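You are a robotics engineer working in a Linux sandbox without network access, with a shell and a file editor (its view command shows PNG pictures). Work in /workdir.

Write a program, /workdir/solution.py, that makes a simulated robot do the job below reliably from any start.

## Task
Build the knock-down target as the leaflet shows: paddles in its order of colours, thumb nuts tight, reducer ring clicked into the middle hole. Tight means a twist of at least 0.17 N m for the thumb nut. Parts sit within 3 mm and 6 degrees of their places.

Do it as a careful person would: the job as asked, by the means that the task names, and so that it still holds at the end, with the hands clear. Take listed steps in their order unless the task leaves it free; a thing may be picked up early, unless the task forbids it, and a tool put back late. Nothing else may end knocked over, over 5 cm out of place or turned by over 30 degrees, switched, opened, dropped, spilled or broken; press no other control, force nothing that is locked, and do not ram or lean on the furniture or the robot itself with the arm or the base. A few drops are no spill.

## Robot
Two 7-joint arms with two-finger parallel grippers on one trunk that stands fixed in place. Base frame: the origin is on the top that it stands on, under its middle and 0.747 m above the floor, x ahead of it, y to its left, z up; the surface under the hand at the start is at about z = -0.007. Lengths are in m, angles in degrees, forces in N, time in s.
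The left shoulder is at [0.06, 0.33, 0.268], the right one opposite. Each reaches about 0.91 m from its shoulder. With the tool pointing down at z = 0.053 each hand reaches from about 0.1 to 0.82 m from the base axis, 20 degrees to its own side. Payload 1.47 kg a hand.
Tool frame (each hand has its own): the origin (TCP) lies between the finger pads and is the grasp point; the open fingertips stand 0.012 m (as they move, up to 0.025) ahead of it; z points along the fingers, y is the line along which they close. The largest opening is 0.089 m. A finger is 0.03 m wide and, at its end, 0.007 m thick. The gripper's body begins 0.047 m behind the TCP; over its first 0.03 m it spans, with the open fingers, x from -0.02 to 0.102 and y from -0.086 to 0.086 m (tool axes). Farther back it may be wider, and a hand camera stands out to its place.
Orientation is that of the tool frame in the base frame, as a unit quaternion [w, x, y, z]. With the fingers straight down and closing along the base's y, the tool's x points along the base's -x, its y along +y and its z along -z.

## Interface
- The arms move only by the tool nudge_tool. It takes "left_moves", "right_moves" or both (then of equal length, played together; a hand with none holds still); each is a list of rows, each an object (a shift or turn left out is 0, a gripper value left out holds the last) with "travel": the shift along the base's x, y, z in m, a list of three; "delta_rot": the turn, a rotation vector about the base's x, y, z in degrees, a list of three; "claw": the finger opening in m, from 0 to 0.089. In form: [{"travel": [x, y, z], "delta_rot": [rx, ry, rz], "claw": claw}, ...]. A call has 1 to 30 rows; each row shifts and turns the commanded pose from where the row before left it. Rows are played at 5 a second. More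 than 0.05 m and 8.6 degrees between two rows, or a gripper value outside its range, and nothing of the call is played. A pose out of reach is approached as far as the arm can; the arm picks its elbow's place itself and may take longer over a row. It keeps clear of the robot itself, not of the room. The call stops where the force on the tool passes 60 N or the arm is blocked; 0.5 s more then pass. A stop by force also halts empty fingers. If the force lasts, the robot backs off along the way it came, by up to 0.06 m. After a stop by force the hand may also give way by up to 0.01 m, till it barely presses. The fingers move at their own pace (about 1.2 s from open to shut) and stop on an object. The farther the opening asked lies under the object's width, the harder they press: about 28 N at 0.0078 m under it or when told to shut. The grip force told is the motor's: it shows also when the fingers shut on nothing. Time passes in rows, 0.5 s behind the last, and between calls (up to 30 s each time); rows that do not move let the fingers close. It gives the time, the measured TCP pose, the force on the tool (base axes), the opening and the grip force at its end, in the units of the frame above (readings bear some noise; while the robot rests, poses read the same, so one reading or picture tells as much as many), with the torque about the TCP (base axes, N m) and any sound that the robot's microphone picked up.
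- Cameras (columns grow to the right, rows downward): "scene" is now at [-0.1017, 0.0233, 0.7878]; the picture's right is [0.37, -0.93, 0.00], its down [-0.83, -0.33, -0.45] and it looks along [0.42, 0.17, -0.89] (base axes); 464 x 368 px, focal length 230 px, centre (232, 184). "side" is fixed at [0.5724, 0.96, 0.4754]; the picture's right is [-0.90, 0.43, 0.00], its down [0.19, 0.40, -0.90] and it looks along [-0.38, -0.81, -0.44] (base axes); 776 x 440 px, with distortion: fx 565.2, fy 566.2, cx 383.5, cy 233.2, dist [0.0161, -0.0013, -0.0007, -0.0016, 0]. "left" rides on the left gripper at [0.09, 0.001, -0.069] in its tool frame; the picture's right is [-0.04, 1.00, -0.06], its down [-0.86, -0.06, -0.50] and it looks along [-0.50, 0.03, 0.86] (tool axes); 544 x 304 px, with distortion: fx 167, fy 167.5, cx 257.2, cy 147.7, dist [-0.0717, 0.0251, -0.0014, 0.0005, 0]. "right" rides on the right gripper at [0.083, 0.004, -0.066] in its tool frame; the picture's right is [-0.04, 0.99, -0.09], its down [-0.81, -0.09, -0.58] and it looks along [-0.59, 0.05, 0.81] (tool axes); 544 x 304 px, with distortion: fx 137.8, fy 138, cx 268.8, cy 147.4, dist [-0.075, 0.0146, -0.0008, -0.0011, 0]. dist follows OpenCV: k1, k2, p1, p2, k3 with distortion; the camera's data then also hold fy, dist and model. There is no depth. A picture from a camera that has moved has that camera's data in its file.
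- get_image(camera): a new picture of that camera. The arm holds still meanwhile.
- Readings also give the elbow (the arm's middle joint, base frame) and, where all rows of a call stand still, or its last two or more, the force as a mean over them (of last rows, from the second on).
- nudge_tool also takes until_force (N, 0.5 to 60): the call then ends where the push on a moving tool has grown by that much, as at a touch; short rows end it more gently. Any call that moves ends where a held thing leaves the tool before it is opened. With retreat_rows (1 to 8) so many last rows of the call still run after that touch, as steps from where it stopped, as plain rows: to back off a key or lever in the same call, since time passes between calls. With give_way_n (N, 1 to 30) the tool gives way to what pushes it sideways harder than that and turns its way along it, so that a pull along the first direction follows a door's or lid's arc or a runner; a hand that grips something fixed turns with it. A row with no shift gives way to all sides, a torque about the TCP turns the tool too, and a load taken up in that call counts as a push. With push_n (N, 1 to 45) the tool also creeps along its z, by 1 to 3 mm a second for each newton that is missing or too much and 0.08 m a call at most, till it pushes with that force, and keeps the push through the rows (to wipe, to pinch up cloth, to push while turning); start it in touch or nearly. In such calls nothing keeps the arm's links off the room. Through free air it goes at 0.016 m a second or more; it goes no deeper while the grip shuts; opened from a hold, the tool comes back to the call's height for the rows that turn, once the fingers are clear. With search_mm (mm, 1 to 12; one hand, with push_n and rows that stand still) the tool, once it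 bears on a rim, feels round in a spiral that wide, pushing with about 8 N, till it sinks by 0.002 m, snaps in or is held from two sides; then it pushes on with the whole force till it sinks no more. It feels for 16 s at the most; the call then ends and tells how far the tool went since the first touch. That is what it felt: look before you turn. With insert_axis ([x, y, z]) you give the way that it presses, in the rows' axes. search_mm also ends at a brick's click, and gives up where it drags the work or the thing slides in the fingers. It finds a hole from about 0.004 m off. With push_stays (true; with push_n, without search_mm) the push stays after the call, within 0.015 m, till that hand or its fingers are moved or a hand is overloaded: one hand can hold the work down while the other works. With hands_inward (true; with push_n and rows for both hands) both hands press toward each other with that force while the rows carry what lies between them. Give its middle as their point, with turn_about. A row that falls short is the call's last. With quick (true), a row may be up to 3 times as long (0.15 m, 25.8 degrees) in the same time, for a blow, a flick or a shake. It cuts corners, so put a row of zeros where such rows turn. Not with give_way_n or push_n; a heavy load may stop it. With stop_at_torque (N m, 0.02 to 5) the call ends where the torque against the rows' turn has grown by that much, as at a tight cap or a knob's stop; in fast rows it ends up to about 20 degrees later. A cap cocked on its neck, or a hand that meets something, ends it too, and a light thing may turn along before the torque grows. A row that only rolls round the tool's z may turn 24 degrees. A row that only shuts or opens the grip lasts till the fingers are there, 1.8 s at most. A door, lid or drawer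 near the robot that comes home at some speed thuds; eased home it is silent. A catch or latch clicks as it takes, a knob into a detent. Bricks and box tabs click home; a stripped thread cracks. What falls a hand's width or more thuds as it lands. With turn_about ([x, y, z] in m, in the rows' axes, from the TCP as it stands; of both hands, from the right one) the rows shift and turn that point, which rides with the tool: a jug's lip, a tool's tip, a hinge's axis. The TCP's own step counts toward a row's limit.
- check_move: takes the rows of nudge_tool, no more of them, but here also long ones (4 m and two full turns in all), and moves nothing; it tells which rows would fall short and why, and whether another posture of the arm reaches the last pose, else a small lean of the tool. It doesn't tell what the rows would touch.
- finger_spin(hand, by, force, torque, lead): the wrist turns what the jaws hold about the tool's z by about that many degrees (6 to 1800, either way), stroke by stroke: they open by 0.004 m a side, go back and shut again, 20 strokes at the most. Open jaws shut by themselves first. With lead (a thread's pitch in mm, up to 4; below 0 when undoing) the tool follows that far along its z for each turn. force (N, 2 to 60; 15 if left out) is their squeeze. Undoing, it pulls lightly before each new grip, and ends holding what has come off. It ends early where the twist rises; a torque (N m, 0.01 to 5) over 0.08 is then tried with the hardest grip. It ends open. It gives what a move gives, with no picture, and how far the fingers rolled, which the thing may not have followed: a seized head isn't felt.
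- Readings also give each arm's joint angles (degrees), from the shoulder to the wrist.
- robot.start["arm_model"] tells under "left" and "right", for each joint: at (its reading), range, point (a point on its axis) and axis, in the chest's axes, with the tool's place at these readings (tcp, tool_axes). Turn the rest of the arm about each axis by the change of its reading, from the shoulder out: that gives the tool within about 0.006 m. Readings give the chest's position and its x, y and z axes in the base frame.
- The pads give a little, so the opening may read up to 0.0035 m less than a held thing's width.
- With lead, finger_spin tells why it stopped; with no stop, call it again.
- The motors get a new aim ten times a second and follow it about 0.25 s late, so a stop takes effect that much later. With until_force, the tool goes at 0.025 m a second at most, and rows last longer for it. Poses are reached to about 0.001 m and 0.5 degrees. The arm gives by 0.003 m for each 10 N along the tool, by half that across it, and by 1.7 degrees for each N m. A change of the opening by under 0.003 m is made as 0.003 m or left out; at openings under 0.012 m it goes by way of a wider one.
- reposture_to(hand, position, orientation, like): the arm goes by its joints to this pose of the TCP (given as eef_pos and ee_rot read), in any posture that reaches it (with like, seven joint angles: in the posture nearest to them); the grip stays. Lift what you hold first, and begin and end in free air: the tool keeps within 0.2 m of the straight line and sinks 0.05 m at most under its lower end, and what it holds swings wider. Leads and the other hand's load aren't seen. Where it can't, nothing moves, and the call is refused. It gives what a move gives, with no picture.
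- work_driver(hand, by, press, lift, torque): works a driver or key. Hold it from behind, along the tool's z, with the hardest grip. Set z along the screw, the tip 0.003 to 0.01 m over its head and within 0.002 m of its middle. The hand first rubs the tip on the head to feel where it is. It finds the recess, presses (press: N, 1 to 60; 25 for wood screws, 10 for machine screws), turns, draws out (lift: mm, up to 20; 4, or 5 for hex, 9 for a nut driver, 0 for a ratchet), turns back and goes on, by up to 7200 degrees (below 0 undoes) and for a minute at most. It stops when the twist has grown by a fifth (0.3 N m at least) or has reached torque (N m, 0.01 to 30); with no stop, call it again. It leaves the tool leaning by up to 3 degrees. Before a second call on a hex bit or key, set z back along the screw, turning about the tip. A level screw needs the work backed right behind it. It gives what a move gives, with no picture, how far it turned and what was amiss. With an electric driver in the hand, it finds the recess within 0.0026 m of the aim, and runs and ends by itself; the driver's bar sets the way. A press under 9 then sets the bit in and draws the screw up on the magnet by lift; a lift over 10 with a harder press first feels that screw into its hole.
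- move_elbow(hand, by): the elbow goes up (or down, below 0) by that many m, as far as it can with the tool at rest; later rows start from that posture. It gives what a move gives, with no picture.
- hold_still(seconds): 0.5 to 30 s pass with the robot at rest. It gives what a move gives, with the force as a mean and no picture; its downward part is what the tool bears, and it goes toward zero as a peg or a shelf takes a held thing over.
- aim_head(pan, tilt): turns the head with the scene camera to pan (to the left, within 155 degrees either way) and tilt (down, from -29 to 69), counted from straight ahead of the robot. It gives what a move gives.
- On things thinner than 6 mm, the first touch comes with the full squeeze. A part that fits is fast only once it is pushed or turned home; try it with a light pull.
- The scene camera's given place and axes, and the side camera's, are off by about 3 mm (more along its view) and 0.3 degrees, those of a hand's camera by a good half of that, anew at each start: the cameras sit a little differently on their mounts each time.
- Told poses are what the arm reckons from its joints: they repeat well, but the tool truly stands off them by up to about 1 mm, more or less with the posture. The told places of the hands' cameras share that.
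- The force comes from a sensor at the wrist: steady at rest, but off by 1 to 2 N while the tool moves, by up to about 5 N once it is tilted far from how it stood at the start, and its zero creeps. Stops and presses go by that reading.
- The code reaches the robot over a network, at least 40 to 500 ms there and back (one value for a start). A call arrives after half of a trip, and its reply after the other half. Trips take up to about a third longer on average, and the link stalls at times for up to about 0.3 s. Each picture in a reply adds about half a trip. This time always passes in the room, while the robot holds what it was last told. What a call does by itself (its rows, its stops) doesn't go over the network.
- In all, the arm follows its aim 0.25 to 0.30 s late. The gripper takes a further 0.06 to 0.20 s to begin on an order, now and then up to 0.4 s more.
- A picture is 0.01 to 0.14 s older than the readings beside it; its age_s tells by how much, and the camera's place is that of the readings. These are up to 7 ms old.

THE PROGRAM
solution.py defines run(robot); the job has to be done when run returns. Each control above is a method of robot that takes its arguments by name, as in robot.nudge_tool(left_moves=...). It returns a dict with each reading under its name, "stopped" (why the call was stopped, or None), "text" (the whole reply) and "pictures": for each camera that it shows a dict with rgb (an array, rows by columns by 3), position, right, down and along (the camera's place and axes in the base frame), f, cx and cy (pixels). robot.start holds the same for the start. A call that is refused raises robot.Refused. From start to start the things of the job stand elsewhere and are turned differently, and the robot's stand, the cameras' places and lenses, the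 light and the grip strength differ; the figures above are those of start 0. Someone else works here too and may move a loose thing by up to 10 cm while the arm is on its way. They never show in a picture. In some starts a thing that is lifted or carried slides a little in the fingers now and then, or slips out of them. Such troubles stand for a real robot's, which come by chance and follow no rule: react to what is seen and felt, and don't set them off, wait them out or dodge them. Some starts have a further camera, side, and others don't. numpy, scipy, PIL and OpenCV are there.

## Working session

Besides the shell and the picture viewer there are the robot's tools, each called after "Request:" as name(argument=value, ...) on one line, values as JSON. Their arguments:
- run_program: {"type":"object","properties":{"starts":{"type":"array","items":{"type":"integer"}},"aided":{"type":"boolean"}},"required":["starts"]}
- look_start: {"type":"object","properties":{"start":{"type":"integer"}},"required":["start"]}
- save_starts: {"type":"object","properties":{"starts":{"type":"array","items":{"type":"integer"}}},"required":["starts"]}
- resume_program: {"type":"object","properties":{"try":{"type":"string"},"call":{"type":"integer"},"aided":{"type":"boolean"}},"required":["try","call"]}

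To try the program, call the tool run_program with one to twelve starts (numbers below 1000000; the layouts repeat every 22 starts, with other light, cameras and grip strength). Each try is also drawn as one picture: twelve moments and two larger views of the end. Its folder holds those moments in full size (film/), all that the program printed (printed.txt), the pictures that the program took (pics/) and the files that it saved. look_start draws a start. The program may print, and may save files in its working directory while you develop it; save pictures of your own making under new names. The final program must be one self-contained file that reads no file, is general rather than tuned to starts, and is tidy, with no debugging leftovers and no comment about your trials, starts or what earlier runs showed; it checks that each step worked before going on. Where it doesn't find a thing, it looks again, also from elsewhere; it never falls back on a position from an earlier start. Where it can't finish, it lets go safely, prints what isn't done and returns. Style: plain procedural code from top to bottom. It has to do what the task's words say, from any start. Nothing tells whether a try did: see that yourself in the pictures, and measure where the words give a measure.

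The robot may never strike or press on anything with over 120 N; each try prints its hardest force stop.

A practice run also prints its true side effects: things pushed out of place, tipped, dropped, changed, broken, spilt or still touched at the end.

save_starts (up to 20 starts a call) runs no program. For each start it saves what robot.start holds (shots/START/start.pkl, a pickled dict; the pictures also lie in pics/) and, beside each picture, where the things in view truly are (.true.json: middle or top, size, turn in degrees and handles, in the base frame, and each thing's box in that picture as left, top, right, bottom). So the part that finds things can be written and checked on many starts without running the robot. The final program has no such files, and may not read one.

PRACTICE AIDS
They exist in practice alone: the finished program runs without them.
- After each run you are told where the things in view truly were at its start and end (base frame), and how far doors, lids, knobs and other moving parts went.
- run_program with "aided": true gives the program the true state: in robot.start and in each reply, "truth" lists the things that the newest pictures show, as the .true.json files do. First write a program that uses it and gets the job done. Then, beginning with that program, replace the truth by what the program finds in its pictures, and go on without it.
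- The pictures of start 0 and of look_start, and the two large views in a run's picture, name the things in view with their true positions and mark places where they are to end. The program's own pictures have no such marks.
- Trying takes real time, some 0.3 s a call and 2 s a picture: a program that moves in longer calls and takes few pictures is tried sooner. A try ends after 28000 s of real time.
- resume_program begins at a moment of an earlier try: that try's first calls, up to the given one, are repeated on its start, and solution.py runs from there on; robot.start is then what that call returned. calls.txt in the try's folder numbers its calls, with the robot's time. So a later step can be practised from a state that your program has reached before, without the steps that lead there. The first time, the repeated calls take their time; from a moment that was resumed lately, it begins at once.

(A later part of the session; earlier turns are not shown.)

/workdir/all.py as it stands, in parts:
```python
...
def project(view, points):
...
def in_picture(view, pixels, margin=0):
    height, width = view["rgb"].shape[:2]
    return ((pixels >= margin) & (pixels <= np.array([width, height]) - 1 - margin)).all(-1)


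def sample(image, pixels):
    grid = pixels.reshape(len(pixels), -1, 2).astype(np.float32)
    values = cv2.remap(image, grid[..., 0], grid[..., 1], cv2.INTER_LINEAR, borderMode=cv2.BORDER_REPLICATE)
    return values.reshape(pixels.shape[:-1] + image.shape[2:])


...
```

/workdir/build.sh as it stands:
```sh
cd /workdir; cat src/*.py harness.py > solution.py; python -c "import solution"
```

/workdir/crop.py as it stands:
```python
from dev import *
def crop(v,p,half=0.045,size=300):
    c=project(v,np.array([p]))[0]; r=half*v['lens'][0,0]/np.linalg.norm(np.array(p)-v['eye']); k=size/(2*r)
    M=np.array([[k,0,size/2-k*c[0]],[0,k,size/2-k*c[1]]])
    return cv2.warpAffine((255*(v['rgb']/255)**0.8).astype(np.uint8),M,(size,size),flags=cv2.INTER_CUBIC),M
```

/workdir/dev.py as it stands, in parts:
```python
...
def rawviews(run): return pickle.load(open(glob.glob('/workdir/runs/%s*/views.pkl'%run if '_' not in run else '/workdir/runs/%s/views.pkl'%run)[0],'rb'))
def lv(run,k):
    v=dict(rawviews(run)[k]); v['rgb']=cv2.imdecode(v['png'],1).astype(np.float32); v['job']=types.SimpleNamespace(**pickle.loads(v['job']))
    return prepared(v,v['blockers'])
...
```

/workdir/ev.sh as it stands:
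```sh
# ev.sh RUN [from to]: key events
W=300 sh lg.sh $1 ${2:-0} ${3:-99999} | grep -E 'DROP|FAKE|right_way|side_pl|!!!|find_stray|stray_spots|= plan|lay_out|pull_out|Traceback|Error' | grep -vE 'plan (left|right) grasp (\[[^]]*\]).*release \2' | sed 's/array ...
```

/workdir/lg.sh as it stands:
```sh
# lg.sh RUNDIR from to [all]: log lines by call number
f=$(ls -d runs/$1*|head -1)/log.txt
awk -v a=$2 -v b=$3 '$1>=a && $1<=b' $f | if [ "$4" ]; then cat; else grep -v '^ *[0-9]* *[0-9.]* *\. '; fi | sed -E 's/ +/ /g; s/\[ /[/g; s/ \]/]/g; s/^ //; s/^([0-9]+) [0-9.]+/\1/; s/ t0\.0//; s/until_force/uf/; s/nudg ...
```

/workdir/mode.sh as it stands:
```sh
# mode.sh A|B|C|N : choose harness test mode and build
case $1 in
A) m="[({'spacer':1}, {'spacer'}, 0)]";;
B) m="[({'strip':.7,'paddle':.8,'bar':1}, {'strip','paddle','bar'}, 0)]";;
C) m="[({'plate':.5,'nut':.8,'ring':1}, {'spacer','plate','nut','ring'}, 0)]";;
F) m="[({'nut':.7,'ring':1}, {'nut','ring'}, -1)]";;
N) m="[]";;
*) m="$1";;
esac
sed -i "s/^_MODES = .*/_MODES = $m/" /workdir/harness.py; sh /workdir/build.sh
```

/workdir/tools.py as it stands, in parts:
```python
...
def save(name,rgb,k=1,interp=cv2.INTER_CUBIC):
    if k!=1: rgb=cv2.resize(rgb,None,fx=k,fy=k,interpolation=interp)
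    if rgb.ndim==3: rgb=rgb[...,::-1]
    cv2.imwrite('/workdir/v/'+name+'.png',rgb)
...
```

```bash
cd /workdir && n=$(grep -m1 pull_out runs/029_start1/log.txt | awk '{print $1}'); W=230 sh lg.sh 029_start1 $n $((n+32)) all | grep -v "= fit\|ready\|repos" ; W=150 sh ev.sh 029_start1 $((n+20)); n=$(grep -m1 set_down runs/030_start9/log.txt | awk '{print $1}'); W=230 sh lg.sh 030_start9 $((n-2)) $((n+12)) all | grep -v "= fit\|ready\|repos"
```

```text
58 = plan None checks 0
58 > pull_out strip 
59 . l 1 [296.6 209.8 190.] y-27.0 t0.5 F [-0.1, -0.2, 0.2] M [0.03, 0.0, 0.0] g 0.0368 0.1 E-13/50 
63 = plan left grasp [384.8 192.1 34.4] y-90.4 release [159.9 -119.9 47.5] y-90.4 t0.0 w25 checks 3
63 > pick left strip 
64 . l 1 [297.4 210. 189.9] y-27.1 t0.2 F [0.0, -0.1, 0.1] M [0.02, 0.01, 0.0] g 0.07 0.1 E-13/50 
65 . l 8 [384.8 192. 119.8] y-90.3 t0.3 F [-0.2, -0.1, 0.1] M [0.02, -0.03, 0.0] g 0.07 0.2 E-3/56 
67 = look #6
67 = find_parts strip [0.86 ]
68 . l 1 [384.6 192.1 120.] y-90.1 t0.1 F [-0.1, -0.3, 0.2] M [0.04, -0.02, 0.0] g 0.0348 0.0 E-3/56 
69 . l 14 uf: 6 [384.4 191.9 54.4] y-90.1 t0.1 F [0.0, -0.2, 0.1] M [0.04, 0.0, 0.01] g 0.0348 0.1 E-0/56 
70 . l 7 uf: 6 [384. 191.9 33.5] y-90.1 t0.1 F [0.0, -0.1, 0.1] M [0.02, 0.0, 0.0] g 0.0348 0.0 E1/56 
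71 . l 1 [384.2 191.8 34.9] y-90.1 t0.2 F [0.2, -0.1, 0.5] M [-0.02, -0.01, 0.0] g 0.024 27.9 E1/56 
72 . l 5 [384.1 191.4 106.3] y-90.1 t0.2 F [-0.7, -0.1, 0.0] M [0.03, -0.09, 0.0] g 0.0 22.7 E-3/56 TRUE [387. 211.] y-91.0 t27 z[-0.007, 0.016] @5 the held thing left the tool
72 !!! pick the strip slipped out of the fingers
72 > back_off
73 . l 1 [384.4 191.3 106.7] y-90.1 F [-0.1, -0.1, 0.0] M [0.02, 0.0, 0.0] g 0.006 0.0 E-3/56 
74 . l 2 [384.1 191.2 170.4] y-90.1 t0.2 F [0.1, -0.2, 0.0] M [0.04, 0.02, 0.0] g 0.006 0.1 E-4/56 
74 > do_step strip (28, 0, 8)
74 > look_again strip (28, 0, 8)
74 > park left
75 . l 4 [383.9 191.9 299.5] y-90.1 F [-0.1, 0.1, 0.0] M [0.0, 0.0, 0.0] g 0.006 0.1 E-5/55 
80 . r 4 [295.5 210.4 190.4] y66.5 t0.3 F [0.2, 0.1, 0.1] M [-0.02, 0.03, 0.01] g 0.0888 0.0 E-1/51 
83 = look #7
83 > survey
84 . r 1 [297.8 210.2 190.8] y66.0 t0.1 F [0.0, -0.1, 0.0] M [0.0, 0.0, 0.01] g 0.0888 0.0 E-1/51 
86 . r 1 [297.7 210.1 190.7] y66.0 t0.1 F [0.0, 0.0, 0.2] M [0.0, 0.0, 0.0] g 0.0888 0.1 E-0/51 
87 . r 1 [297.1 209.3 219.8] y66.0 t0.3 F [0.2, -0.3, -0.2] M [0.03, 0.03, -0.01] g 0.0888 0.1 E-0/51 
88 . r 7 [369.5 327. 180.5] y90.2 t25.2 F [0.0, -0.1, -0.4] M [0.04, -0.01, 0.01] g 0.0888 0.0 E-3/46 
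90 = look #8
(1 x plan None) 121 > lay_out strip 
(1 x plan None) 130 > pull_out strip 
135 = plan left grasp [387.7 271.9 26.4] y-90.9 release [161. -40.2 39.5] y-90.9 t0.0 w25 checks 3
187 = plan right grasp [164.9 -102.5 29.6] y89.8 release [327. 211.3 38.] y92.7 t0.0 w25 checks 3
84 . l 7 uf: 6 [462.5 173.9 37.2] y-164.8 t0.1 F [0.0, -1.6, 0.2] M [0.26, 0.01, 0.02] g 0.0203 0.0 E2/54 
85 . l 1 [462.5 174. 37.3] y-164.8 t0.1 F [0.0, -1.5, 0.3] M [0.25, 0.0, 0.01] g 0.0099 27.5 E2/54 
86 . l 5 [462.1 173.6 122.2] y-164.8 t0.1 F [0.0, -1.7, -0.3] M [0.26, 0.0, 0.0] g 0.0099 27.8 E0/56 TRUE [442. 168.] y163.0 t91 z[0.08, 0.115]
86 > set_down left
87 . l 1 [463. 174. 131.7] y-164.8 t0.2 F [-0.1, -1.5, -0.3] M [0.22, -0.01, 0.01] g 0.0099 28.3 E0/56 TRUE [443. 168.] y164.0 t91 z[0.089, 0.124]
87 > carry left
88 = way_round [array([413., 5.])]
89 . l 8 [415.6 14.6 106.9] y-137.7 t31.9 F [0.0, -1.8, 0.0] M [0.21, -0.03, -0.07] g 0.0099 27.5 E4/47 TRUE [392. 9.] y-51.0 t59 z[0.067, 0.103]
90 . l 2 [380.6 8.4 105.5] y-130.8 t40.0 F [0.1, -2.0, 0.3] M [0.21, -0.03, -0.11] g 0.0099 27.5 E5/46 TRUE [356. 2.] y-43.0 t51 z[0.069, 0.102]
91 . l 10 uf: 6 [380.9 8. 57.4] y-130.7 t40.2 F [-0.1, -1.7, -0.2] M [0.19, -0.03, -0.09] g 0.0099 28.1 E5/44 TRUE [356. 1.] y-43.0 t51 z[0.021, 0.054]
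92 . l 22 uf: 5 [381.5 8.2 31.] y-130.7 t40.2 F [-0.2, -1.5, 0.5] M [0.21, -0.05, -0.1] g 0.0099 28.4 E6/43 TRUE [357. 1.] y-43.0 t50 z[-0.005, 0.028] @21 TOUCH
92 > let_go left
93 . l 1 [381.5 8.1 31.] y-130.8 t40.3 F [-0.4, -1.7, 0.0] M [0.19, -0.06, -0.12] g 0.0171 0.1 E6/43 
94 . l 4 [414.2 -20.8 83.] y-130.7 t40.2 F [-0.2, -1.6, 0.1] M [0.19, -0.02, -0.11] g 0.0171 0.1 E4/40 
94 > look_again paddle (-0.3, 80, 20)
94 > park left
95 . l 7 [413.1 -19.3 289.3] y-130.7 t39.8 F [0.1, -1.8, -0.1] M [0.21, -0.01, -0.09] g 0.0171 0.0 E1/38 left hand out of reach, approached as far as the arm can: row 7 (row 7: the arm is stretched; short by 0.011 m and 0.0 degree
```

```bash
cd /workdir && sh mode.sh "[({'spacer':1}, {'spacer'}, 0),({'strip':1,'paddle':1,'bar':1}, {'strip','paddle','bar'}, 0),({'plate':.7,'nut':.9,'ring':1}, {'spacer','plate','nut','ring'}, 0)]" && grep -n "^_MODES" solution.py
```

```text
1881:_MODES = [({'spacer':1}, {'spacer'}, 0),({'strip':1,'paddle':1,'bar':1}, {'strip','paddle','bar'}, 0),({'plate':.7,'nut':.9,'ring':1}, {'spacer','plate','nut','ring'}, 0)]
```

Request:
run_program(starts=[2,3,5,6,7,8,10,11,12,14,15,17], aided=true)

```text
start 2: the program ran to its end; ended at 1800 s after 1137 calls; force stops 0; side effects: none; picture: runs/031_start2/film.png
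truly, at the start (base frame, m): target back middle [0.328, 0.169, 0.025], turned -87.0 degrees; buffer strip middle [0.487, 0.183, 0.001], turned -86.0 degrees; yellow paddle middle [0.28, -0.162, 0.0], turned 101.0 degrees; orange paddle middle [0.276, -0.055, 0.0], turned 88.0 degrees; red paddle middle [0.405, -0.003, 0.0], turned -96.0 degrees; orange paddle middle [0.182, 0.01, 0.0], turned -111.0 degrees; yellow paddle middle [0.424, -0.067, 0.0], turned -75.0 degrees; keeper bar middle [0.508, -0.046, 0.0], turned -80.0 degrees; spacer middle [0.166, 0.161, 0.014], turned -161.0 degrees; spacer middle [0.176, 0.253, 0.014], turned -139.0 degrees; spacer middle [0.233, 0.111, 0.014], turned 154.0 degrees; spacer middle [0.17, 0.071, 0.014], turned 169.0 degrees; face plate middle [0.264, 0.413, 0.006], turned 14.0 degrees; thumb nut middle [0.434, 0.243, 0.003], turned -161.0 degrees; thumb nut middle [0.434, 0.187, 0.003], turned -158.0 degrees; thumb nut middle [0.447, 0.143, 0.003], turned -163.0 degrees
truly, at the end (base frame, m): target back middle [0.328, 0.169, 0.025], turned -87.0 degrees; buffer strip middle [0.358, 0.17, 0.009], turned 93.0 degrees; yellow paddle middle [0.331, 0.084, 0.021], turned -87.0 degrees; orange paddle middle [0.326, 0.211, 0.021], turned -87.0 degrees; red paddle middle [0.328, 0.169, 0.021], turned -88.0 degrees; orange paddle middle [0.33, 0.126, 0.021], turned 92.0 degrees; yellow paddle middle [0.324, 0.253, 0.021], turned -88.0 degrees; keeper bar middle [0.286, 0.167, 0.033], turned -88.0 degrees; spacer middle [0.166, 0.161, 0.014], turned -161.0 degrees; spacer middle [0.176, 0.253, 0.014], turned -139.0 degrees; spacer middle [0.233, 0.111, 0.014], turned 154.0 degrees; spacer middle [0.171, 0.07, 0.014], turned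 173.0 degrees; face plate middle [0.264, 0.413, 0.006], turned 14.0 degrees; thumb nut middle [0.434, 0.243, 0.003], turned -161.0 degrees; thumb nut middle [0.434, 0.187, 0.003], turned -158.0 degrees; thumb nut middle [0.447, 0.143, 0.003], turned -163.0 degrees
Trying again: the strip slipped out of the fingers.
Trying again: the fingers did not get hold of the strip.
Trying again: the paddle slipped out of the fingers.
Trying again: the paddle slipped out of the fingers.
Trying again: the paddle slipped out of the fingers.
Trying again: the paddle slipped out of the fingers.
Trying again: the paddle slipped out of the fingers.
Trying again: the bar slipped out of the fingers.
The target is built.
/workdir/runs/031_start2 {'strip': 1, 'paddle': 1, 'bar': 1} calls 1137 clock 1800.3 real 1613 cpu 249

start 3: the program ran to its end; ended at 3462 s after 2814 calls; force stops 0; side effects: none; picture: runs/031_start3/film.png
truly, at the start (base frame, m): target back middle [0.257, 0.123, 0.02], turned -98.0 degrees; buffer strip middle [0.421, 0.077, -0.003], turned -97.0 degrees; yellow paddle middle [0.121, -0.142, -0.004], turned -83.0 degrees; orange paddle middle [0.317, -0.085, -0.004], turned -102.0 degrees; red paddle middle [0.246, -0.134, -0.004], turned -89.0 degrees; orange paddle middle [0.121, -0.054, -0.004], turned -130.0 degrees; yellow paddle middle [0.186, -0.199, -0.004], turned -108.0 degrees; keeper bar middle [0.385, -0.207, -0.003], turned -89.0 degrees; spacer middle [0.109, 0.201, 0.009], turned 159.0 degrees; spacer middle [0.089, 0.09, 0.009], turned -171.0 degrees; spacer middle [0.196, -0.021, 0.009], turned 176.0 degrees; spacer middle [0.062, 0.128, 0.009], turned 167.0 degrees; face plate middle [0.314, 0.338, 0.002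], turned -4.0 degrees; thumb nut middle [0.358, 0.154, -0.001], turned -166.0 degrees; thumb nut middle [0.376, 0.114, -0.001], turned 155.0 degrees; thumb nut middle [0.342, 0.027, -0.001], turned 162.0 degrees
truly, at the end (base frame, m): target back middle [0.257, 0.123, 0.02], turned -98.0 degrees; buffer strip middle [0.423, 0.077, -0.003], turned -100.0 degrees; yellow paddle middle [0.121, -0.142, -0.004], turned -83.0 degrees; orange paddle middle [0.317, -0.085, -0.004], turned -102.0 degrees; red paddle middle [0.246, -0.134, -0.004], turned -89.0 degrees; orange paddle middle [0.121, -0.054, -0.004], turned -130.0 degrees; yellow paddle middle [0.186, -0.199, -0.004], turned -108.0 degrees; keeper bar middle [0.385, -0.207, -0.003], turned -89.0 degrees; spacer middle [0.324, 0.22, 0.017], turned 139.0 degrees; spacer middle [0.294, 0.01, 0.017], turned 167.0 degrees; spacer middle [0.19, 0.026, 0.017], turned -174.0 degrees; spacer middle [0.22, 0.236, 0.017], turned 101.0 degrees; face plate middle [0.257, 0.123, 0.045], turned -98.0 degrees; thumb nut middle [0.324, 0.221, 0.05], turned -145.0 degrees; thumb nut middle [0.185, 0.003, 0.003], turned 166.0 degrees; thumb nut middle [0.221, 0.236, 0.05], turned 151.0 degrees
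Trying again: the nut slipped out of the fingers.
Trying again: the nut slipped out of the fingers.
Trying again: the fingers did not get hold of the nut.
Trying again: the nut slipped out of the fingers.
Trying again: no hand can take the nut as it lies.
Trying again: no hand can take the nut as it lies.
Trying again: no loose nut is to be seen.
Trying again: no loose nut is to be seen.
Trying again: no hand can take the nut as it lies.
Trying again: no loose nut is to be seen.
Trying again: no loose nut is to be seen.
Trying again: no loose nut is to be seen.
Trying again: no loose nut is to be seen.
Trying again: no hand can take the nut as it lies.
Trying again: no loose nut is to be seen.
Giving up: no loose nut is to be seen. Not done: nut, ring.
/workdir/runs/031_start3 {'plate': 0.7, 'nut': 0.9, 'ring': 1} calls 2814 clock 3461.5 real 2776 cpu 428

start 5: the program ran to its end; ended at 2128 s after 1338 calls; force stops 0; side effects: none; picture: runs/031_start5/film.png
truly, at the start (base frame, m): target back middle [0.296, 0.241, 0.024], turned -76.0 degrees; buffer strip middle [0.478, 0.175, 0.001], turned -78.0 degrees; yellow paddle middle [0.245, -0.061, 0.0], turned -83.0 degrees; orange paddle middle [0.257, -0.16, 0.0], turned 144.0 degrees; red paddle middle [0.136, 0.083, 0.0], turned -47.0 degrees; orange paddle middle [0.396, 0.065, 0.0], turned 114.0 degrees; yellow paddle middle [0.28, 0.044, 0.0], turned -94.0 degrees; keeper bar middle [0.533, -0.044, 0.001], turned -72.0 degrees; spacer middle [0.146, 0.165, 0.013], turned -156.0 degrees; spacer middle [0.174, 0.291, 0.013], turned -152.0 degrees; spacer middle [0.145, 0.253, 0.013], turned -171.0 degrees; spacer middle [0.167, 0.142, 0.013], turned -135.0 degrees; face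 plate middle [0.323, 0.451, 0.006], turned 9.0 degrees; thumb nut middle [0.406, 0.324, 0.003], turned 170.0 degrees; thumb nut middle [0.414, -0.094, 0.003], turned 175.0 degrees; thumb nut middle [0.41, 0.207, 0.003], turned -157.0 degrees
truly, at the end (base frame, m): target back middle [0.294, 0.238, 0.024], turned -76.0 degrees; buffer strip middle [0.32, 0.245, 0.009], turned -76.0 degrees; yellow paddle middle [0.313, 0.163, 0.02], turned -75.0 degrees; orange paddle middle [0.303, 0.201, 0.02], turned -76.0 degrees; red paddle middle [0.293, 0.239, 0.02], turned -76.0 degrees; orange paddle middle [0.284, 0.277, 0.02], turned -76.0 degrees; yellow paddle middle [0.274, 0.314, 0.02], turned -76.0 degrees; keeper bar middle [0.256, 0.228, 0.031], turned 105.0 degrees; spacer middle [0.146, 0.165, 0.013], turned -156.0 degrees; spacer middle [0.174, 0.291, 0.013], turned -152.0 degrees; spacer middle [0.145, 0.253, 0.013], turned -171.0 degrees; spacer middle [0.167, 0.142, 0.013], turned -135.0 degrees; face plate middle [0.323, 0.451, 0.006], turned 9.0 degrees; thumb nut middle [0.406, 0.324, 0.003], turned 170.0 degrees; thumb nut middle [0.414, -0.094, 0.003], turned 175.0 degrees; thumb nut middle [0.41, 0.207, 0.003], turned -157.0 degrees
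Trying again: the strip slipped out of the fingers.
Trying again: the paddle slipped out of the fingers.
Trying again: the paddle slipped out of the fingers.
Trying again: the fingers did not get hold of the paddle.
Trying again: the paddle slipped out of the fingers.
Trying again: the paddle slipped out of the fingers.
Trying again: the paddle slipped out of the fingers.
Trying again: the bar slipped out of the fingers.
The target is built.
/workdir/runs/031_start5 {'strip': 1, 'paddle': 1, 'bar': 1} calls 1338 clock 2128.3 real 1854 cpu 274

start 6: the program ran to its end; ended at 1052 s after 600 calls; force stops 0; side effects: none; picture: runs/031_start6/film.png
truly, at the start (base frame, m): target back middle [0.329, 0.189, 0.024], turned -92.0 degrees; buffer strip middle [0.485, 0.144, 0.003], turned -97.0 degrees; yellow paddle middle [0.207, -0.106, 0.002], turned 90.0 degrees; orange paddle middle [0.348, 0.03, 0.002], turned -110.0 degrees; red paddle middle [0.145, 0.003, 0.002], turned 95.0 degrees; orange paddle middle [0.35, -0.078, 0.002], turned -83.0 degrees; yellow paddle middle [0.289, -0.029, 0.002], turned -66.0 degrees; keeper bar middle [0.45, -0.136, 0.003], turned -109.0 degrees; spacer middle [0.206, 0.339, 0.014], turned 174.0 degrees; spacer middle [0.179, 0.222, 0.014], turned 157.0 degrees; spacer middle [0.154, 0.189, 0.014], turned -165.0 degrees; spacer middle [0.226, 0.101, 0.014], turned 174.0 degrees; face plate middle [0.35, 0.434, 0.008], turned -5.0 degrees; thumb nut middle [0.443, 0.263, 0.005], turned 166.0 degrees; thumb nut middle [0.418, 0.218, 0.005], turned 144.0 degrees; thumb nut middle [0.429, 0.126, 0.005], turned 160.0 degrees
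truly, at the end (base frame, m): target back middle [0.329, 0.192, 0.024], turned -91.0 degrees; buffer strip middle [0.485, 0.144, 0.003], turned -97.0 degrees; yellow paddle middle [0.207, -0.106, 0.002], turned 90.0 degrees; orange paddle middle [0.348, 0.03, 0.002], turned -110.0 degrees; red paddle middle [0.145, 0.003, 0.002], turned 95.0 degrees; orange paddle middle [0.35, -0.078, 0.002], turned -83.0 degrees; yellow paddle middle [0.289, -0.029, 0.002], turned -66.0 degrees; keeper bar middle [0.45, -0.136, 0.003], turned -109.0 degrees; spacer middle [0.38, 0.291, 0.022], turned 140.0 degrees; spacer middle [0.282, 0.294, 0.022], turned 139.0 degrees; spacer middle [0.376, 0.092, 0.022], turned -104.0 degrees; spacer middle [0.278, 0.094, 0.022], turned -141.0 degrees; face plate middle [0.35, 0.434, 0.008], turned -5.0 degrees; thumb nut middle [0.443, 0.263, 0.005], turned 166.0 degrees; thumb nut middle [0.418, 0.218, 0.005], turned 144.0 degrees; thumb nut middle [0.429, 0.126, 0.005], turned 160.0 degrees
Trying again: the spacer slipped out of the fingers.
Trying again: the spacer slipped out of the fingers.
Trying again: the spacer does not go into its place.
Trying again: the spacer slipped out of the fingers.
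Trying again: the spacer slipped out of the fingers.
The target is built.
/workdir/runs/031_start6 {'spacer': 1} calls 600 clock 1052.0 real 999 cpu 121

start 7: the program ran to its end; ended at 5351 s after 5244 calls; force stops 0; side effects: none; picture: runs/031_start7/film.png
truly, at the start (base frame, m): target back middle [0.312, 0.23, 0.021], turned -82.0 degrees; buffer strip middle [0.475, 0.229, 0.0], turned -82.0 degrees; yellow paddle middle [0.286, -0.058, -0.001], turned -69.0 degrees; orange paddle middle [0.28, -0.117, -0.001], turned -81.0 degrees; red paddle middle [0.32, 0.083, -0.001], turned -79.0 degrees; orange paddle middle [0.296, 0.014, -0.001], turned -66.0 degrees; yellow paddle middle [0.41, -0.023, -0.001], turned -75.0 degrees; keeper bar middle [0.495, -0.031, 0.0], turned -90.0 degrees; spacer middle [0.189, 0.296, 0.011], turned 171.0 degrees; spacer middle [0.157, 0.179, 0.011], turned -180.0 degrees; spacer middle [0.164, 0.248, 0.011], turned -155.0 degrees; spacer middle [0.222, 0.076, 0.011], turned -168.0 degrees; face plate middle [0.262, 0.469, 0.005], turned 8.0 degrees; thumb nut middle [0.413, 0.339, 0.002], turned -150.0 degrees; thumb nut middle [0.426, 0.296, 0.002], turned 176.0 degrees; thumb nut middle [0.434, 0.19, 0.002], turned -160.0 degrees
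truly, at the end (base frame, m): target back middle [0.312, 0.23, 0.021], turned -82.0 degrees; buffer strip middle [0.475, 0.229, 0.0], turned -82.0 degrees; yellow paddle middle [0.286, -0.058, -0.001], turned -69.0 degrees; orange paddle middle [0.28, -0.117, -0.001], turned -81.0 degrees; red paddle middle [0.32, 0.083, -0.001], turned -79.0 degrees; orange paddle middle [0.296, 0.014, -0.001], turned -66.0 degrees; yellow paddle middle [0.41, -0.023, -0.001], turned -75.0 degrees; keeper bar middle [0.495, -0.031, 0.0], turned -90.0 degrees; spacer middle [0.155, 0.334, 0.001], turned -43.0 degrees; spacer middle [0.278, 0.124, 0.018], turned 169.0 degrees; spacer middle [0.25, 0.323, 0.018], turned -160.0 degrees; spacer middle [0.348, 0.336, 0.018], turned -120.0 degrees; face plate middle [0.262, 0.469, 0.005], turned 8.0 degrees; thumb nut middle [0.413, 0.339, 0.002], turned -150.0 degrees; thumb nut middle [0.426, 0.296, 0.002], turned 176.0 degrees; thumb nut middle [0.434, 0.19, 0.002], turned -160.0 degrees
Trying again: the spacer slipped out of the fingers.
Trying again: the spacer slipped out of the fingers.
Trying again: the spacer slipped out of the fingers.
Trying again: no hand can take the spacer as it lies.
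Trying again: no hand can take the spacer as it lies.
Trying again: no hand can take the spacer as it lies.
Trying again: the fingers did not get hold of the spacer.
Trying again: no hand can take the spacer as it lies.
Trying again: no hand can take the spacer as it lies.
Trying again: the spacer slipped out of the fingers.
Trying again: no loose spacer is to be seen.
Trying again: no hand can take the spacer as it lies.
Trying again: no hand can take the spacer as it lies.
Trying again: no hand can take the spacer as it lies.
Trying again: the fingers did not get hold of the spacer.
Trying again: no hand can take the spacer as it lies.
Trying again: no hand can take the spacer as it lies.
Trying again: no hand can take the spacer as it lies.
Trying again: no hand can take the spacer as it lies.
Giving up: no hand can take the spacer as it lies. Not done: spacer, plate, nut, nut, nut, nut, ring.
/workdir/runs/031_start7 {'spacer': 1} calls 5244 clock 5351.1 real 4517 cpu 903

start 8: the program ran to its end; ended at 2151 s after 1244 calls; force stops 0; side effects: none; picture: runs/031_start8/film.png
truly, at the start (base frame, m): target back middle [0.338, 0.165, 0.03], turned -93.0 degrees; buffer strip middle [0.501, 0.171, 0.006], turned -87.0 degrees; yellow paddle middle [0.169, -0.092, 0.005], turned -113.0 degrees; orange paddle middle [0.322, -0.158, 0.005], turned -74.0 degrees; red paddle middle [0.404, -0.014, 0.005], turned -81.0 degrees; orange paddle middle [0.423, -0.085, 0.005], turned 86.0 degrees; yellow paddle middle [0.297, -0.055, 0.005], turned 108.0 degrees; keeper bar middle [0.51, -0.083, 0.005], turned -88.0 degrees; spacer middle [0.232, 0.242, 0.018], turned 173.0 degrees; spacer middle [0.2, 0.156, 0.018], turned 179.0 degrees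; spacer middle [0.225, 0.067, 0.018], turned 165.0 degrees; spacer middle [0.223, 0.011, 0.018], turned 156.0 degrees; face plate middle [0.342, 0.399, 0.011], turned 16.0 degrees; thumb nut middle [0.446, 0.219, 0.008], turned 170.0 degrees; thumb nut middle [0.435, 0.175, 0.008], turned 180.0 degrees; thumb nut middle [0.455, 0.105, 0.008], turned 168.0 degrees
truly, at the end (base frame, m): target back middle [0.338, 0.165, 0.03], turned -93.0 degrees; buffer strip middle [0.367, 0.164, 0.014], turned -94.0 degrees; yellow paddle middle [0.333, 0.081, 0.026], turned 87.0 degrees; orange paddle middle [0.34, 0.206, 0.026], turned -94.0 degrees; red paddle middle [0.338, 0.165, 0.026], turned -93.0 degrees; orange paddle middle [0.336, 0.123, 0.026], turned 87.0 degrees; yellow paddle middle [0.342, 0.248, 0.026], turned 87.0 degrees; keeper bar middle [0.296, 0.167, 0.037], turned -93.0 degrees; spacer middle [0.232, 0.242, 0.018], turned 173.0 degrees; spacer middle [0.2, 0.156, 0.018], turned 179.0 degrees; spacer middle [0.226, 0.069, 0.018], turned 163.0 degrees; spacer middle [0.223, 0.011, 0.018], turned 157.0 degrees; face plate middle [0.342, 0.399, 0.011], turned 16.0 degrees; thumb nut middle [0.446, 0.219, 0.008], turned 170.0 degrees; thumb nut middle [0.437, 0.174, 0.008], turned -178.0 degrees; thumb nut middle [0.455, 0.105, 0.008], turned 168.0 degrees
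Trying again: the strip slipped out of the fingers.
Trying again: the paddle slipped out of the fingers.
Trying again: the paddle slipped out of the fingers.
Trying again: the paddle slipped out of the fingers.
Trying again: the paddle slipped out of the fingers.
Trying again: the paddle slipped out of the fingers.
Trying again: no hand can take the paddle as it lies.
Trying again: the paddle slipped out of the fingers.
Trying again: the bar slipped out of the fingers.
Trying again: the bar slipped out of the fingers.
The target is built.
/workdir/runs/031_start8 {'strip': 1, 'paddle': 1, 'bar': 1} calls 1244 clock 2150.9 real 1818 cpu 286

start 10: the program ran to its end; ended at 1469 s after 962 calls; force stops 0; side effects: none; picture: runs/031_start10/film.png
truly, at the start (base frame, m): target back middle [0.384, 0.089, 0.022], turned -102.0 degrees; buffer strip middle [0.528, 0.047, -0.001], turned -103.0 degrees; yellow paddle middle [0.218, -0.111, -0.002], turned -93.0 degrees; orange paddle middle [0.391, -0.124, -0.002], turned -87.0 degrees; red paddle middle [0.149, 0.042, -0.002], turned 86.0 degrees; orange paddle middle [0.132, -0.174, -0.002], turned 87.0 degrees; yellow paddle middle [0.338, -0.179, -0.002], turned -97.0 degrees; keeper bar middle [0.496, -0.191, -0.001], turned -100.0 degrees; spacer middle [0.256, 0.241, 0.011], turned 156.0 degrees; spacer middle [0.289, 0.212, 0.011], turned -154.0 degrees; spacer middle [0.258, 0.017, 0.011], turned 144.0 degrees; spacer middle [0.165, 0.151, 0.011], turned 133.0 degrees; face plate middle [0.434, 0.348, 0.004], turned -17.0 degrees; thumb nut middle [0.52, 0.181, 0.001], turned 176.0 degrees; thumb nut middle [0.485, 0.12, 0.001], turned 148.0 degrees; thumb nut middle [0.472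, 0.013, 0.001], turned 153.0 degrees
truly, at the end (base frame, m): target back middle [0.384, 0.089, 0.022], turned -102.0 degrees; buffer strip middle [0.411, 0.083, 0.007], turned 78.0 degrees; yellow paddle middle [0.4, 0.167, 0.018], turned -102.0 degrees; orange paddle middle [0.392, 0.128, 0.018], turned -102.0 degrees; red paddle middle [0.383, 0.089, 0.018], turned -102.0 degrees; orange paddle middle [0.376, 0.05, 0.018], turned 78.0 degrees; yellow paddle middle [0.368, 0.011, 0.018], turned -102.0 degrees; keeper bar middle [0.345, 0.097, 0.029], turned -101.0 degrees; spacer middle [0.256, 0.241, 0.011], turned 156.0 degrees; spacer middle [0.289, 0.212, 0.011], turned -154.0 degrees; spacer middle [0.252, -0.005, 0.001], turned 166.0 degrees; spacer middle [0.165, 0.151, 0.011], turned 133.0 degrees; face plate middle [0.434, 0.348, 0.004], turned -17.0 degrees; thumb nut middle [0.52, 0.181, 0.001], turned 176.0 degrees; thumb nut middle [0.484, 0.12, 0.001], turned 149.0 degrees; thumb nut middle [0.471, 0.014, 0.001], turned 151.0 degrees
Trying again: the strip slipped out of the fingers.
Trying again: the paddle slipped out of the fingers.
Trying again: the paddle slipped out of the fingers.
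Trying again: the paddle slipped out of the fingers.
Trying again: the paddle slipped out of the fingers.
Trying again: the paddle slipped out of the fingers.
Trying again: the paddle slipped out of the fingers.
Trying again: the fingers did not get hold of the bar.
Trying again: the bar slipped out of the fingers.
The target is built.
/workdir/runs/031_start10 {'strip': 1, 'paddle': 1, 'bar': 1} calls 962 clock 1469.0 real 1383 cpu 209

start 11: the program ran to its end; ended at 5609 s after 4286 calls; force stops 0; side effects: tg reducer on the floor; picture: runs/031_start11/film.png
truly, at the start (base frame, m): target back middle [0.32, 0.184, 0.022], turned -89.0 degrees; buffer strip middle [0.473, 0.199, -0.002], turned -87.0 degrees; yellow paddle middle [0.137, -0.066, -0.003], turned -88.0 degrees; orange paddle middle [0.393, -0.071, -0.003], turned -88.0 degrees; red paddle middle [0.416, 0.008, -0.003], turned -99.0 degrees; orange paddle middle [0.279, -0.105, -0.003], turned -108.0 degrees; yellow paddle middle [0.26, -0.017, -0.003], turned -98.0 degrees; keeper bar middle [0.513, -0.07, -0.003], turned -85.0 degrees; spacer middle [0.176, 0.327, 0.01], turned -180.0 degrees; spacer middle [0.152, 0.181, 0.01], turned -177.0 degrees; spacer middle [0.167, 0.25, 0.01], turned 152.0 degrees; spacer middle [0.191, 0.124, 0.01], turned 150.0 degrees; face plate middle [0.331, 0.456, 0.003], turned 5.0 degrees; thumb nut middle [0.429, 0.321, 0.0], turned -177.0 degrees; thumb nut middle [0.426, 0.253, 0.0], turned 173.0 degrees; thumb nut middle [0.421, 0.113, 0.0], turned 178.0 degrees
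truly, at the end (base frame, m): target back middle [0.32, 0.184, 0.022], turned -89.0 degrees; buffer strip middle [0.476, 0.199, -0.002], turned -91.0 degrees; yellow paddle middle [0.137, -0.066, -0.003], turned -88.0 degrees; orange paddle middle [0.393, -0.071, -0.003], turned -88.0 degrees; red paddle middle [0.416, 0.006, -0.003], turned -97.0 degrees; orange paddle middle [0.279, -0.105, -0.003], turned -108.0 degrees; yellow paddle middle [0.26, -0.017, -0.003], turned -98.0 degrees; keeper bar middle [0.513, -0.07, -0.003], turned -85.0 degrees; spacer middle [0.376, 0.3, 0.019], turned 125.0 degrees; spacer middle [0.379, 0.068, 0.019], turned 151.0 degrees; spacer middle [0.262, 0.3, 0.019], turned 124.0 degrees; spacer middle [0.264, 0.067, 0.019], turned 135.0 degrees; face plate middle [0.32, 0.184, 0.05], turned -90.0 degrees; thumb nut middle [0.261, 0.3, 0.055], turned 83.0 degrees; thumb nut middle [0.376, 0.301, 0.055], turned 113.0 degrees; thumb nut middle [0.264, 0.067, 0.055], turned -153.0 degrees
Trying again: the nut slipped out of the fingers.
Trying again: the nut slipped out of the fingers.
Trying again: the nut slipped out of the fingers.
Trying again: the fingers did not get hold of the nut.
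Trying again: the fingers did not get hold of the nut.
Trying again: no hand can take the nut as it lies.
Trying again: the fingers did not get hold of the nut.
Trying again: the nut slipped out of the fingers.
Trying again: the left arm reaches no farther.
Trying again: the ring slipped out of the fingers.
Trying again: no hand can bring the ring to its place.
Trying again: no hand can bring the ring to its place.
Trying again: no hand can bring the ring to its place.
Trying again: the fingers did not get hold of the ring.
Trying again: no loose ring is to be seen.
Trying again: no loose ring is to be seen.
Trying again: no loose ring is to be seen.
Trying again: no loose ring is to be seen.
Giving up: no loose ring is to be seen. Not done: ring.
/workdir/runs/031_start11 {'plate': 0.7, 'nut': 0.9, 'ring': 1} calls 4286 clock 5608.9 real 4056 cpu 509

start 12: the program ran to its end; ended at 978 s after 637 calls; force stops 0; side effects: none; picture: runs/031_start12/film.png
truly, at the start (base frame, m): target back middle [0.274, 0.224, 0.019], turned -88.0 degrees; buffer strip middle [0.458, 0.222, -0.003], turned -89.0 degrees; yellow paddle middle [0.146, 0.048, -0.004], turned -68.0 degrees; orange paddle middle [0.37, 0.045, -0.004], turned -80.0 degrees; red paddle middle [0.342, -0.027, -0.004], turned -111.0 degrees; orange paddle middle [0.231, -0.022, -0.004], turned -67.0 degrees; yellow paddle middle [0.177, -0.133, -0.004], turned -78.0 degrees; keeper bar middle [0.46, -0.049, -0.004], turned -99.0 degrees; spacer middle [0.173, 0.298, 0.008], turned -154.0 degrees; spacer middle [0.17, 0.243, 0.008], turned -178.0 degrees; spacer middle [0.151, 0.141, 0.008], turned 154.0 degrees; spacer middle [0.089, 0.137, 0.008], turned -146.0 degrees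; face plate middle [0.322, 0.471, 0.002], turned 6.0 degrees; thumb nut middle [0.377, 0.31, -0.001], turned -139.0 degrees; thumb nut middle [0.371, 0.232, -0.001], turned -123.0 degrees; thumb nut middle [0.391, 0.154, -0.001], turned -179.0 degrees
truly, at the end (base frame, m): target back middle [0.274, 0.224, 0.019], turned -88.0 degrees; buffer strip middle [0.458, 0.222, -0.003], turned -89.0 degrees; yellow paddle middle [0.146, 0.048, -0.004], turned -68.0 degrees; orange paddle middle [0.37, 0.045, -0.004], turned -80.0 degrees; red paddle middle [0.342, -0.027, -0.004], turned -111.0 degrees; orange paddle middle [0.231, -0.022, -0.004], turned -67.0 degrees; yellow paddle middle [0.177, -0.133, -0.004], turned -78.0 degrees; keeper bar middle [0.46, -0.049, -0.004], turned -99.0 degrees; spacer middle [0.32, 0.328, 0.016], turned 125.0 degrees; spacer middle [0.228, 0.12, 0.016], turned 124.0 degrees; spacer middle [0.22, 0.324, 0.016], turned 104.0 degrees; spacer middle [0.328, 0.124, 0.016], turned 126.0 degrees; face plate middle [0.322, 0.471, 0.002], turned 6.0 degrees; thumb nut middle [0.377, 0.31, -0.001], turned -139.0 degrees; thumb nut middle [0.371, 0.232, -0.001], turned -123.0 degrees; thumb nut middle [0.391, 0.154, -0.001], turned -179.0 degrees
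Trying again: the spacer slipped out of the fingers.
Trying again: the spacer slipped out of the fingers.
Trying again: the spacer slipped out of the fingers.
Trying again: the spacer slipped out of the fingers.
The target is built.
/workdir/runs/031_start12 {'spacer': 1} calls 637 clock 977.7 real 902 cpu 122

start 14: the program ran to its end; ended at 2281 s after 3783 calls; force stops 0; side effects: none; picture: runs/031_start14/film.png
truly, at the start (base frame, m): target back middle [0.359, 0.082, 0.018], turned -98.0 degrees; buffer strip middle [0.53, 0.114, -0.004], turned -105.0 degrees; yellow paddle middle [0.241, -0.096, -0.005], turned -108.0 degrees; orange paddle middle [0.328, -0.162, -0.005], turned 60.0 degrees; red paddle middle [0.37, -0.114, -0.005], turned -111.0 degrees; orange paddle middle [0.139, -0.068, -0.005], turned -113.0 degrees; yellow paddle middle [0.121, -0.139, -0.005], turned 52.0 degrees; keeper bar middle [0.457, -0.16, -0.004], turned -96.0 degrees; spacer middle [0.165, 0.172, 0.008], turned -168.0 degrees; spacer middle [0.242, 0.096, 0.008], turned 164.0 degrees; spacer middle [0.252, 0.128, 0.008], turned 134.0 degrees; spacer middle [0.167, 0.069, 0.008], turned 162.0 degrees; face plate middle [0.451, 0.325, 0.001], turned -9.0 degrees; thumb nut middle [0.484, 0.205, -0.002], turned 151.0 degrees; thumb nut middle [0.374, 0.232, -0.002], turned 167.0 degrees; thumb nut middle [0.458, 0.046, -0.002], turned 169.0 degrees
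truly, at the end (base frame, m): target back middle [0.359, 0.082, 0.018], turned -98.0 degrees; buffer strip middle [0.53, 0.114, -0.004], turned -105.0 degrees; yellow paddle middle [0.241, -0.096, -0.005], turned -108.0 degrees; orange paddle middle [0.328, -0.162, -0.005], turned 60.0 degrees; red paddle middle [0.37, -0.114, -0.005], turned -111.0 degrees; orange paddle middle [0.139, -0.068, -0.005], turned -113.0 degrees; yellow paddle middle [0.121, -0.139, -0.005], turned 52.0 degrees; keeper bar middle [0.457, -0.16, -0.004], turned -96.0 degrees; spacer middle [0.324, 0.194, 0.015], turned 71.0 degrees; spacer middle [0.425, 0.179, 0.015], turned 160.0 degrees; spacer middle [0.293, -0.014, 0.015], turned 118.0 degrees; spacer middle [0.396, -0.029, 0.015], turned 59.0 degrees; face plate middle [0.451, 0.325, 0.001], turned -9.0 degrees; thumb nut middle [0.484, 0.205, -0.002], turned 151.0 degrees; thumb nut middle [0.374, 0.232, -0.002], turned 167.0 degrees; thumb nut middle [0.458, 0.046, -0.002], turned 169.0 degrees
Trying again: the spacer slipped out of the fingers.
Trying again: the spacer slipped out of the fingers.
Trying again: the fingers did not get hold of the spacer.
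Trying again: the spacer slipped out of the fingers.
Trying again: no loose spacer is to be seen.
Trying again: no hand can take the spacer as it lies.
Trying again: no hand can take the spacer as it lies.
Trying again: the spacer slipped out of the fingers.
The target is built.
/workdir/runs/031_start14 {'spacer': 1} calls 3783 clock 2281.1 real 2645 cpu 247

start 15: the program ran to its end; ended at 1224 s after 798 calls; force stops 0; side effects: none; picture: runs/031_start15/film.png
truly, at the start (base frame, m): target back middle [0.337, 0.165, 0.026], turned -90.0 degrees; buffer strip middle [0.497, 0.134, 0.002], turned -89.0 degrees; yellow paddle middle [0.21, -0.043, 0.001], turned -82.0 degrees; orange paddle middle [0.408, -0.08, 0.001], turned -87.0 degrees; red paddle middle [0.247, -0.161, 0.001], turned -83.0 degrees; orange paddle middle [0.405, -0.133, 0.001], turned 94.0 degrees; yellow paddle middle [0.257, -0.089, 0.001], turned 93.0 degrees; keeper bar middle [0.48, -0.157, 0.002], turned -98.0 degrees; spacer middle [0.172, 0.236, 0.015], turned -148.0 degrees; spacer middle [0.209, 0.199, 0.015], turned -132.0 degrees; spacer middle [0.193, 0.15, 0.015], turned 177.0 degrees; spacer middle [0.231, 0.027, 0.015], turned 176.0 degrees; face plate middle [0.353, 0.402, 0.007], turned -3.0 degrees; thumb nut middle [0.446, 0.253, 0.004], turned -165.0 degrees; thumb nut middle [0.451, 0.177, 0.004], turned -175.0 degrees; thumb nut middle [0.455, 0.052, 0.004], turned -166.0 degrees
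truly, at the end (base frame, m): target back middle [0.337, 0.165, 0.026], turned -90.0 degrees; buffer strip middle [0.497, 0.134, 0.002], turned -89.0 degrees; yellow paddle middle [0.21, -0.043, 0.001], turned -82.0 degrees; orange paddle middle [0.408, -0.08, 0.001], turned -87.0 degrees; red paddle middle [0.247, -0.161, 0.001], turned -83.0 degrees; orange paddle middle [0.405, -0.133, 0.001], turned 94.0 degrees; yellow paddle middle [0.257, -0.089, 0.001], turned 93.0 degrees; keeper bar middle [0.48, -0.157, 0.002], turned -98.0 degrees; spacer middle [0.281, 0.278, 0.023], turned 169.0 degrees; spacer middle [0.282, 0.052, 0.023], turned -18.0 degrees; spacer middle [0.393, 0.052, 0.023], turned 139.0 degrees; spacer middle [0.392, 0.278, 0.023], turned -95.0 degrees; face plate middle [0.353, 0.402, 0.007], turned -3.0 degrees; thumb nut middle [0.446, 0.253, 0.004], turned -165.0 degrees; thumb nut middle [0.451, 0.177, 0.004], turned -175.0 degrees; thumb nut middle [0.455, 0.052, 0.004], turned -166.0 degrees
Trying again: the spacer slipped out of the fingers.
Trying again: the spacer is no longer where it was seen.
Trying again: the spacer slipped out of the fingers.
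Trying again: the spacer slipped out of the fingers.
Trying again: the spacer slipped out of the fingers.
The target is built.
/workdir/runs/031_start15 {'spacer': 1} calls 798 clock 1223.5 real 1214 cpu 185

start 17: the program ran to its end; ended at 3205 s after 1980 calls; force stops 0; side effects: none; picture: runs/031_start17/film.png
truly, at the start (base frame, m): target back middle [0.322, 0.185, 0.026], turned -86.0 degrees; buffer strip middle [0.473, 0.174, 0.003], turned -89.0 degrees; yellow paddle middle [0.19, -0.117, 0.002], turned 68.0 degrees; orange paddle middle [0.372, -0.041, 0.002], turned 83.0 degrees; red paddle middle [0.365, 0.032, 0.002], turned 99.0 degrees; orange paddle middle [0.24, 0.025, 0.002], turned -76.0 degrees; yellow paddle middle [0.218, -0.065, 0.002], turned 87.0 degrees; keeper bar middle [0.449, -0.08, 0.003], turned -102.0 degrees; spacer middle [0.192, 0.326, 0.015], turned -171.0 degrees; spacer middle [0.171, 0.12, 0.015], turned -169.0 degrees; spacer middle [0.225, 0.134, 0.015], turned -174.0 degrees; spacer middle [0.158, 0.182, 0.015], turned 164.0 degrees; face plate middle [0.232, 0.456, 0.008], turned 1.0 degrees; thumb nut middle [0.43, 0.299, 0.005], turned -174.0 degrees; thumb nut middle [0.42, 0.227, 0.005], turned 169.0 degrees; thumb nut middle [0.433, 0.141, 0.005], turned -177.0 degrees
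truly, at the end (base frame, m): target back middle [0.321, 0.185, 0.026], turned -86.0 degrees; buffer strip middle [0.349, 0.187, 0.011], turned -86.0 degrees; yellow paddle middle [0.19, -0.117, 0.002], turned 68.0 degrees; orange paddle middle [0.318, 0.094, 0.01], turned -8.0 degrees; red paddle middle [0.321, 0.185, 0.022], turned -87.0 degrees; orange paddle middle [0.319, 0.224, 0.022], turned -86.0 degrees; yellow paddle middle [0.315, 0.263, 0.022], turned -86.0 degrees; keeper bar middle [0.449, -0.08, 0.003], turned -102.0 degrees; spacer middle [0.192, 0.326, 0.015], turned -171.0 degrees; spacer middle [0.171, 0.12, 0.015], turned -169.0 degrees; spacer middle [0.225, 0.134, 0.015], turned -174.0 degrees; spacer middle [-0.007, 0.209, 0.004], turned 131.0 degrees; face plate middle [0.232, 0.456, 0.008], turned 1.0 degrees; thumb nut middle [0.43, 0.299, 0.005], turned -174.0 degrees; thumb nut middle [0.419, 0.226, 0.005], turned 172.0 degrees; thumb nut middle [0.431, 0.141, 0.005], turned -178.0 degrees
Trying again: the strip slipped out of the fingers.
Trying again: the strip is no longer where it was seen.
Trying again: the fingers did not get hold of the strip.
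Trying again: the strip is no longer where it was seen.
Trying again: the strip is no longer where it was seen.
Trying again: the paddle slipped out of the fingers.
Trying again: the paddle slipped out of the fingers.
Trying again: the paddle slipped out of the fingers.
Trying again: the fingers did not get hold of the paddle.
Trying again: the paddle slipped out of the fingers.
Trying again: the fingers did not get hold of the paddle.
Trying again: the fingers did not get hold of the paddle.
Trying again: the fingers did not get hold of the paddle.
Trying again: the fingers did not get hold of the paddle.
Trying again: the fingers did not get hold of the paddle.
Trying again: the fingers did not get hold of the paddle.
Trying again: the fingers did not get hold of the paddle.
Giving up: the fingers did not get hold of the paddle. Not done: paddle, paddle, bar, spacer, spacer, spacer, spacer, plate, nut, nut, nut, nut, ring.
/workdir/runs/031_start17 {'strip': 1, 'paddle': 1, 'bar': 1} calls 1980 clock 3204.8 real 2668 cpu 582
```

```bash
cd /workdir
last(){ grep DROP runs/$1/log.txt | tail -1 | awk '{print $1}'; }; for s in 17 3; do echo == $s; W=125 sh ev.sh 031_start$s $(last 031_start$s) | grep -v "stray_spots" | head -22; done
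```

```text
== 17
977 DROP paddle 0.4779685924070023
978 !!! carry the paddle slipped out of the fingers
1031 = find_strays [[318.9 93.4 12.7] y81.4 merit 0.79 True TRUE [319. 94.] y-8.0 t0 z[0.005, 0.015]]
1031 > lay_out paddle 
(1 x plan None) 1043 > pull_out paddle 
1048 = plan left grasp [318.5 91. 38.4] y-98.6 release [322.5 -20.4 44.4] y-8.6 t0.0 w11 checks 3
1056 !!! pick the fingers did not get hold of the paddle
1115 = find_strays [[319.2 93.4 12.8] y81.4 merit 0.79 True TRUE [319. 94.] y-8.0 t0 z[0.005, 0.015]]
1115 > lay_out paddle 
(1 x plan None) 1126 > pull_out paddle 
1131 = plan left grasp [318.8 90.9 38.4] y-98.6 release [322.5 -20.4 44.3] y-8.6 t0.0 w11 checks 3
1139 !!! pick the fingers did not get hold of the paddle
1198 = find_strays [[318.5 93.4 12.6] y81.2 merit 0.80 True TRUE [319. 94.] y-8.0 t0 z[0.005, 0.015]]
1228 = find_strays [[318.5 93.6 12.8] y81.3 merit 0.80 True TRUE [319. 94.] y-8.0 t0 z[0.005, 0.015]]
1258 = find_strays [[319. 93.3 12.9] y81.2 merit 0.80 True TRUE [319. 94.] y-8.0 t0 z[0.005, 0.015]]
1258 > pull_out paddle 
1265 = plan right grasp [318.1 91.1 38.4] y81.3 release [322.5 -20.4 44.2] y171.3 t0.0 w11 checks 18
1272 !!! pick the fingers did not get hold of the paddle
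1326 = find_strays [[318.5 93.5 12.6] y81.4 merit 0.78 True TRUE [319. 94.] y-8.0 t0 z[0.005, 0.015]]
1356 = find_strays [[318.4 93.4 12.7] y81.3 merit 0.78 True TRUE [319. 94.] y-8.0 t0 z[0.005, 0.015]]
1386 = find_strays [[318.7 93.4 12.6] y81.2 merit 0.79 True TRUE [319. 94.] y-8.0 t0 z[0.005, 0.015]]
1386 > lay_out paddle 
== 3
1169 DROP nut 0.8415049847447936
1170 !!! carry the nut slipped out of the fingers
1223 = find_strays [[184.2 1.2 13.3] y-89.1 t90.0 merit 0.26 True TRUE [185. 3.] y166.0 t90 z[-0.013, 0.019]]
1253 = find_strays []
1315 > lay_out nut 
(1 x plan None) 1368 = side_places 0
(1 x plan None) 1368 > pull_out nut 
(1 x plan None) 1377 !!! pull_out no hand can take the nut as it lies
1434 = find_strays [[183.4 0.7 12.] y-95.1 t90.0 merit 0.35 True TRUE [185. 3.] y166.0 t90 z[-0.013, 0.019]]
1464 = find_strays []
1527 > lay_out nut 
(1 x plan None) 1582 = side_places 0
(1 x plan None) 1582 > pull_out nut 
(1 x plan None) 1591 !!! pull_out no hand can take the nut as it lies
1649 = find_strays [[184.3 3. 10.8] y-102.6 t90.0 merit 0.28 True TRUE [185. 3.] y166.0 t90 z[-0.013, 0.019]]
1679 = find_strays []
1716 = plan right grasp [319.7 -29.5 29.3] y105.0 release [189.5 25.6 75.4] y51.6 t0.0 w24 checks 18
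1727 = right_way_up True TRUE [185. 3.] y166.0 t90 z[-0.013, 0.019]
1748 !!! do_step no loose nut is to be seen
1800 = find_strays [[183.4 1.6 9.8] y-82.1 t90.0 merit 0.33 True TRUE [185. 3.] y166.0 t90 z[-0.013, 0.019]]
1831 = find_strays []
1862 !!! do_step no loose nut is to be seen
```

```bash
cd /workdir && cat > t33.py <<'E'
import sys
from dev import *
from crop import crop
rows=[]
for r,n,p in eval(sys.argv[1]):
    V=rawviews(r); p=np.array(p)
    ks=[k for k,v in enumerate(V) if v['n']>n][:40]
    ok=[]
    for k in ks:
        v=lv(r,k); q=project(v,p[None])
        if in_picture(v,q,15)[0] and sample(v['clear'],q)[0]>.5: ok.append((np.linalg.norm(v['eye']-p),k))
    ks=sorted(k for d,k in sorted(ok)[:12])[:5]
    rows.append(np.hstack([crop(lv(r,k),p,.06,300)[0] for k in (ks*5)[:5]])); print(r,ks)
save('a',np.vstack(rows))
E
last(){ grep DROP runs/$1/log.txt | tail -1 | awk '{print $1}'; }
python3 t33.py "[('031_start17',$(last 031_start17),(.318,.094,.012)),('031_start3',$(last 031_start3),(.185,.003,.01)),('031_start7',$(last 031_start7),(.155,.334,.008))]"
```

```text
031_start17 [165, 169, 170, 179, 180]
031_start3 [150, 151, 152, 153, 154]
031_start7 [222, 223, 233, 234, 238]
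```

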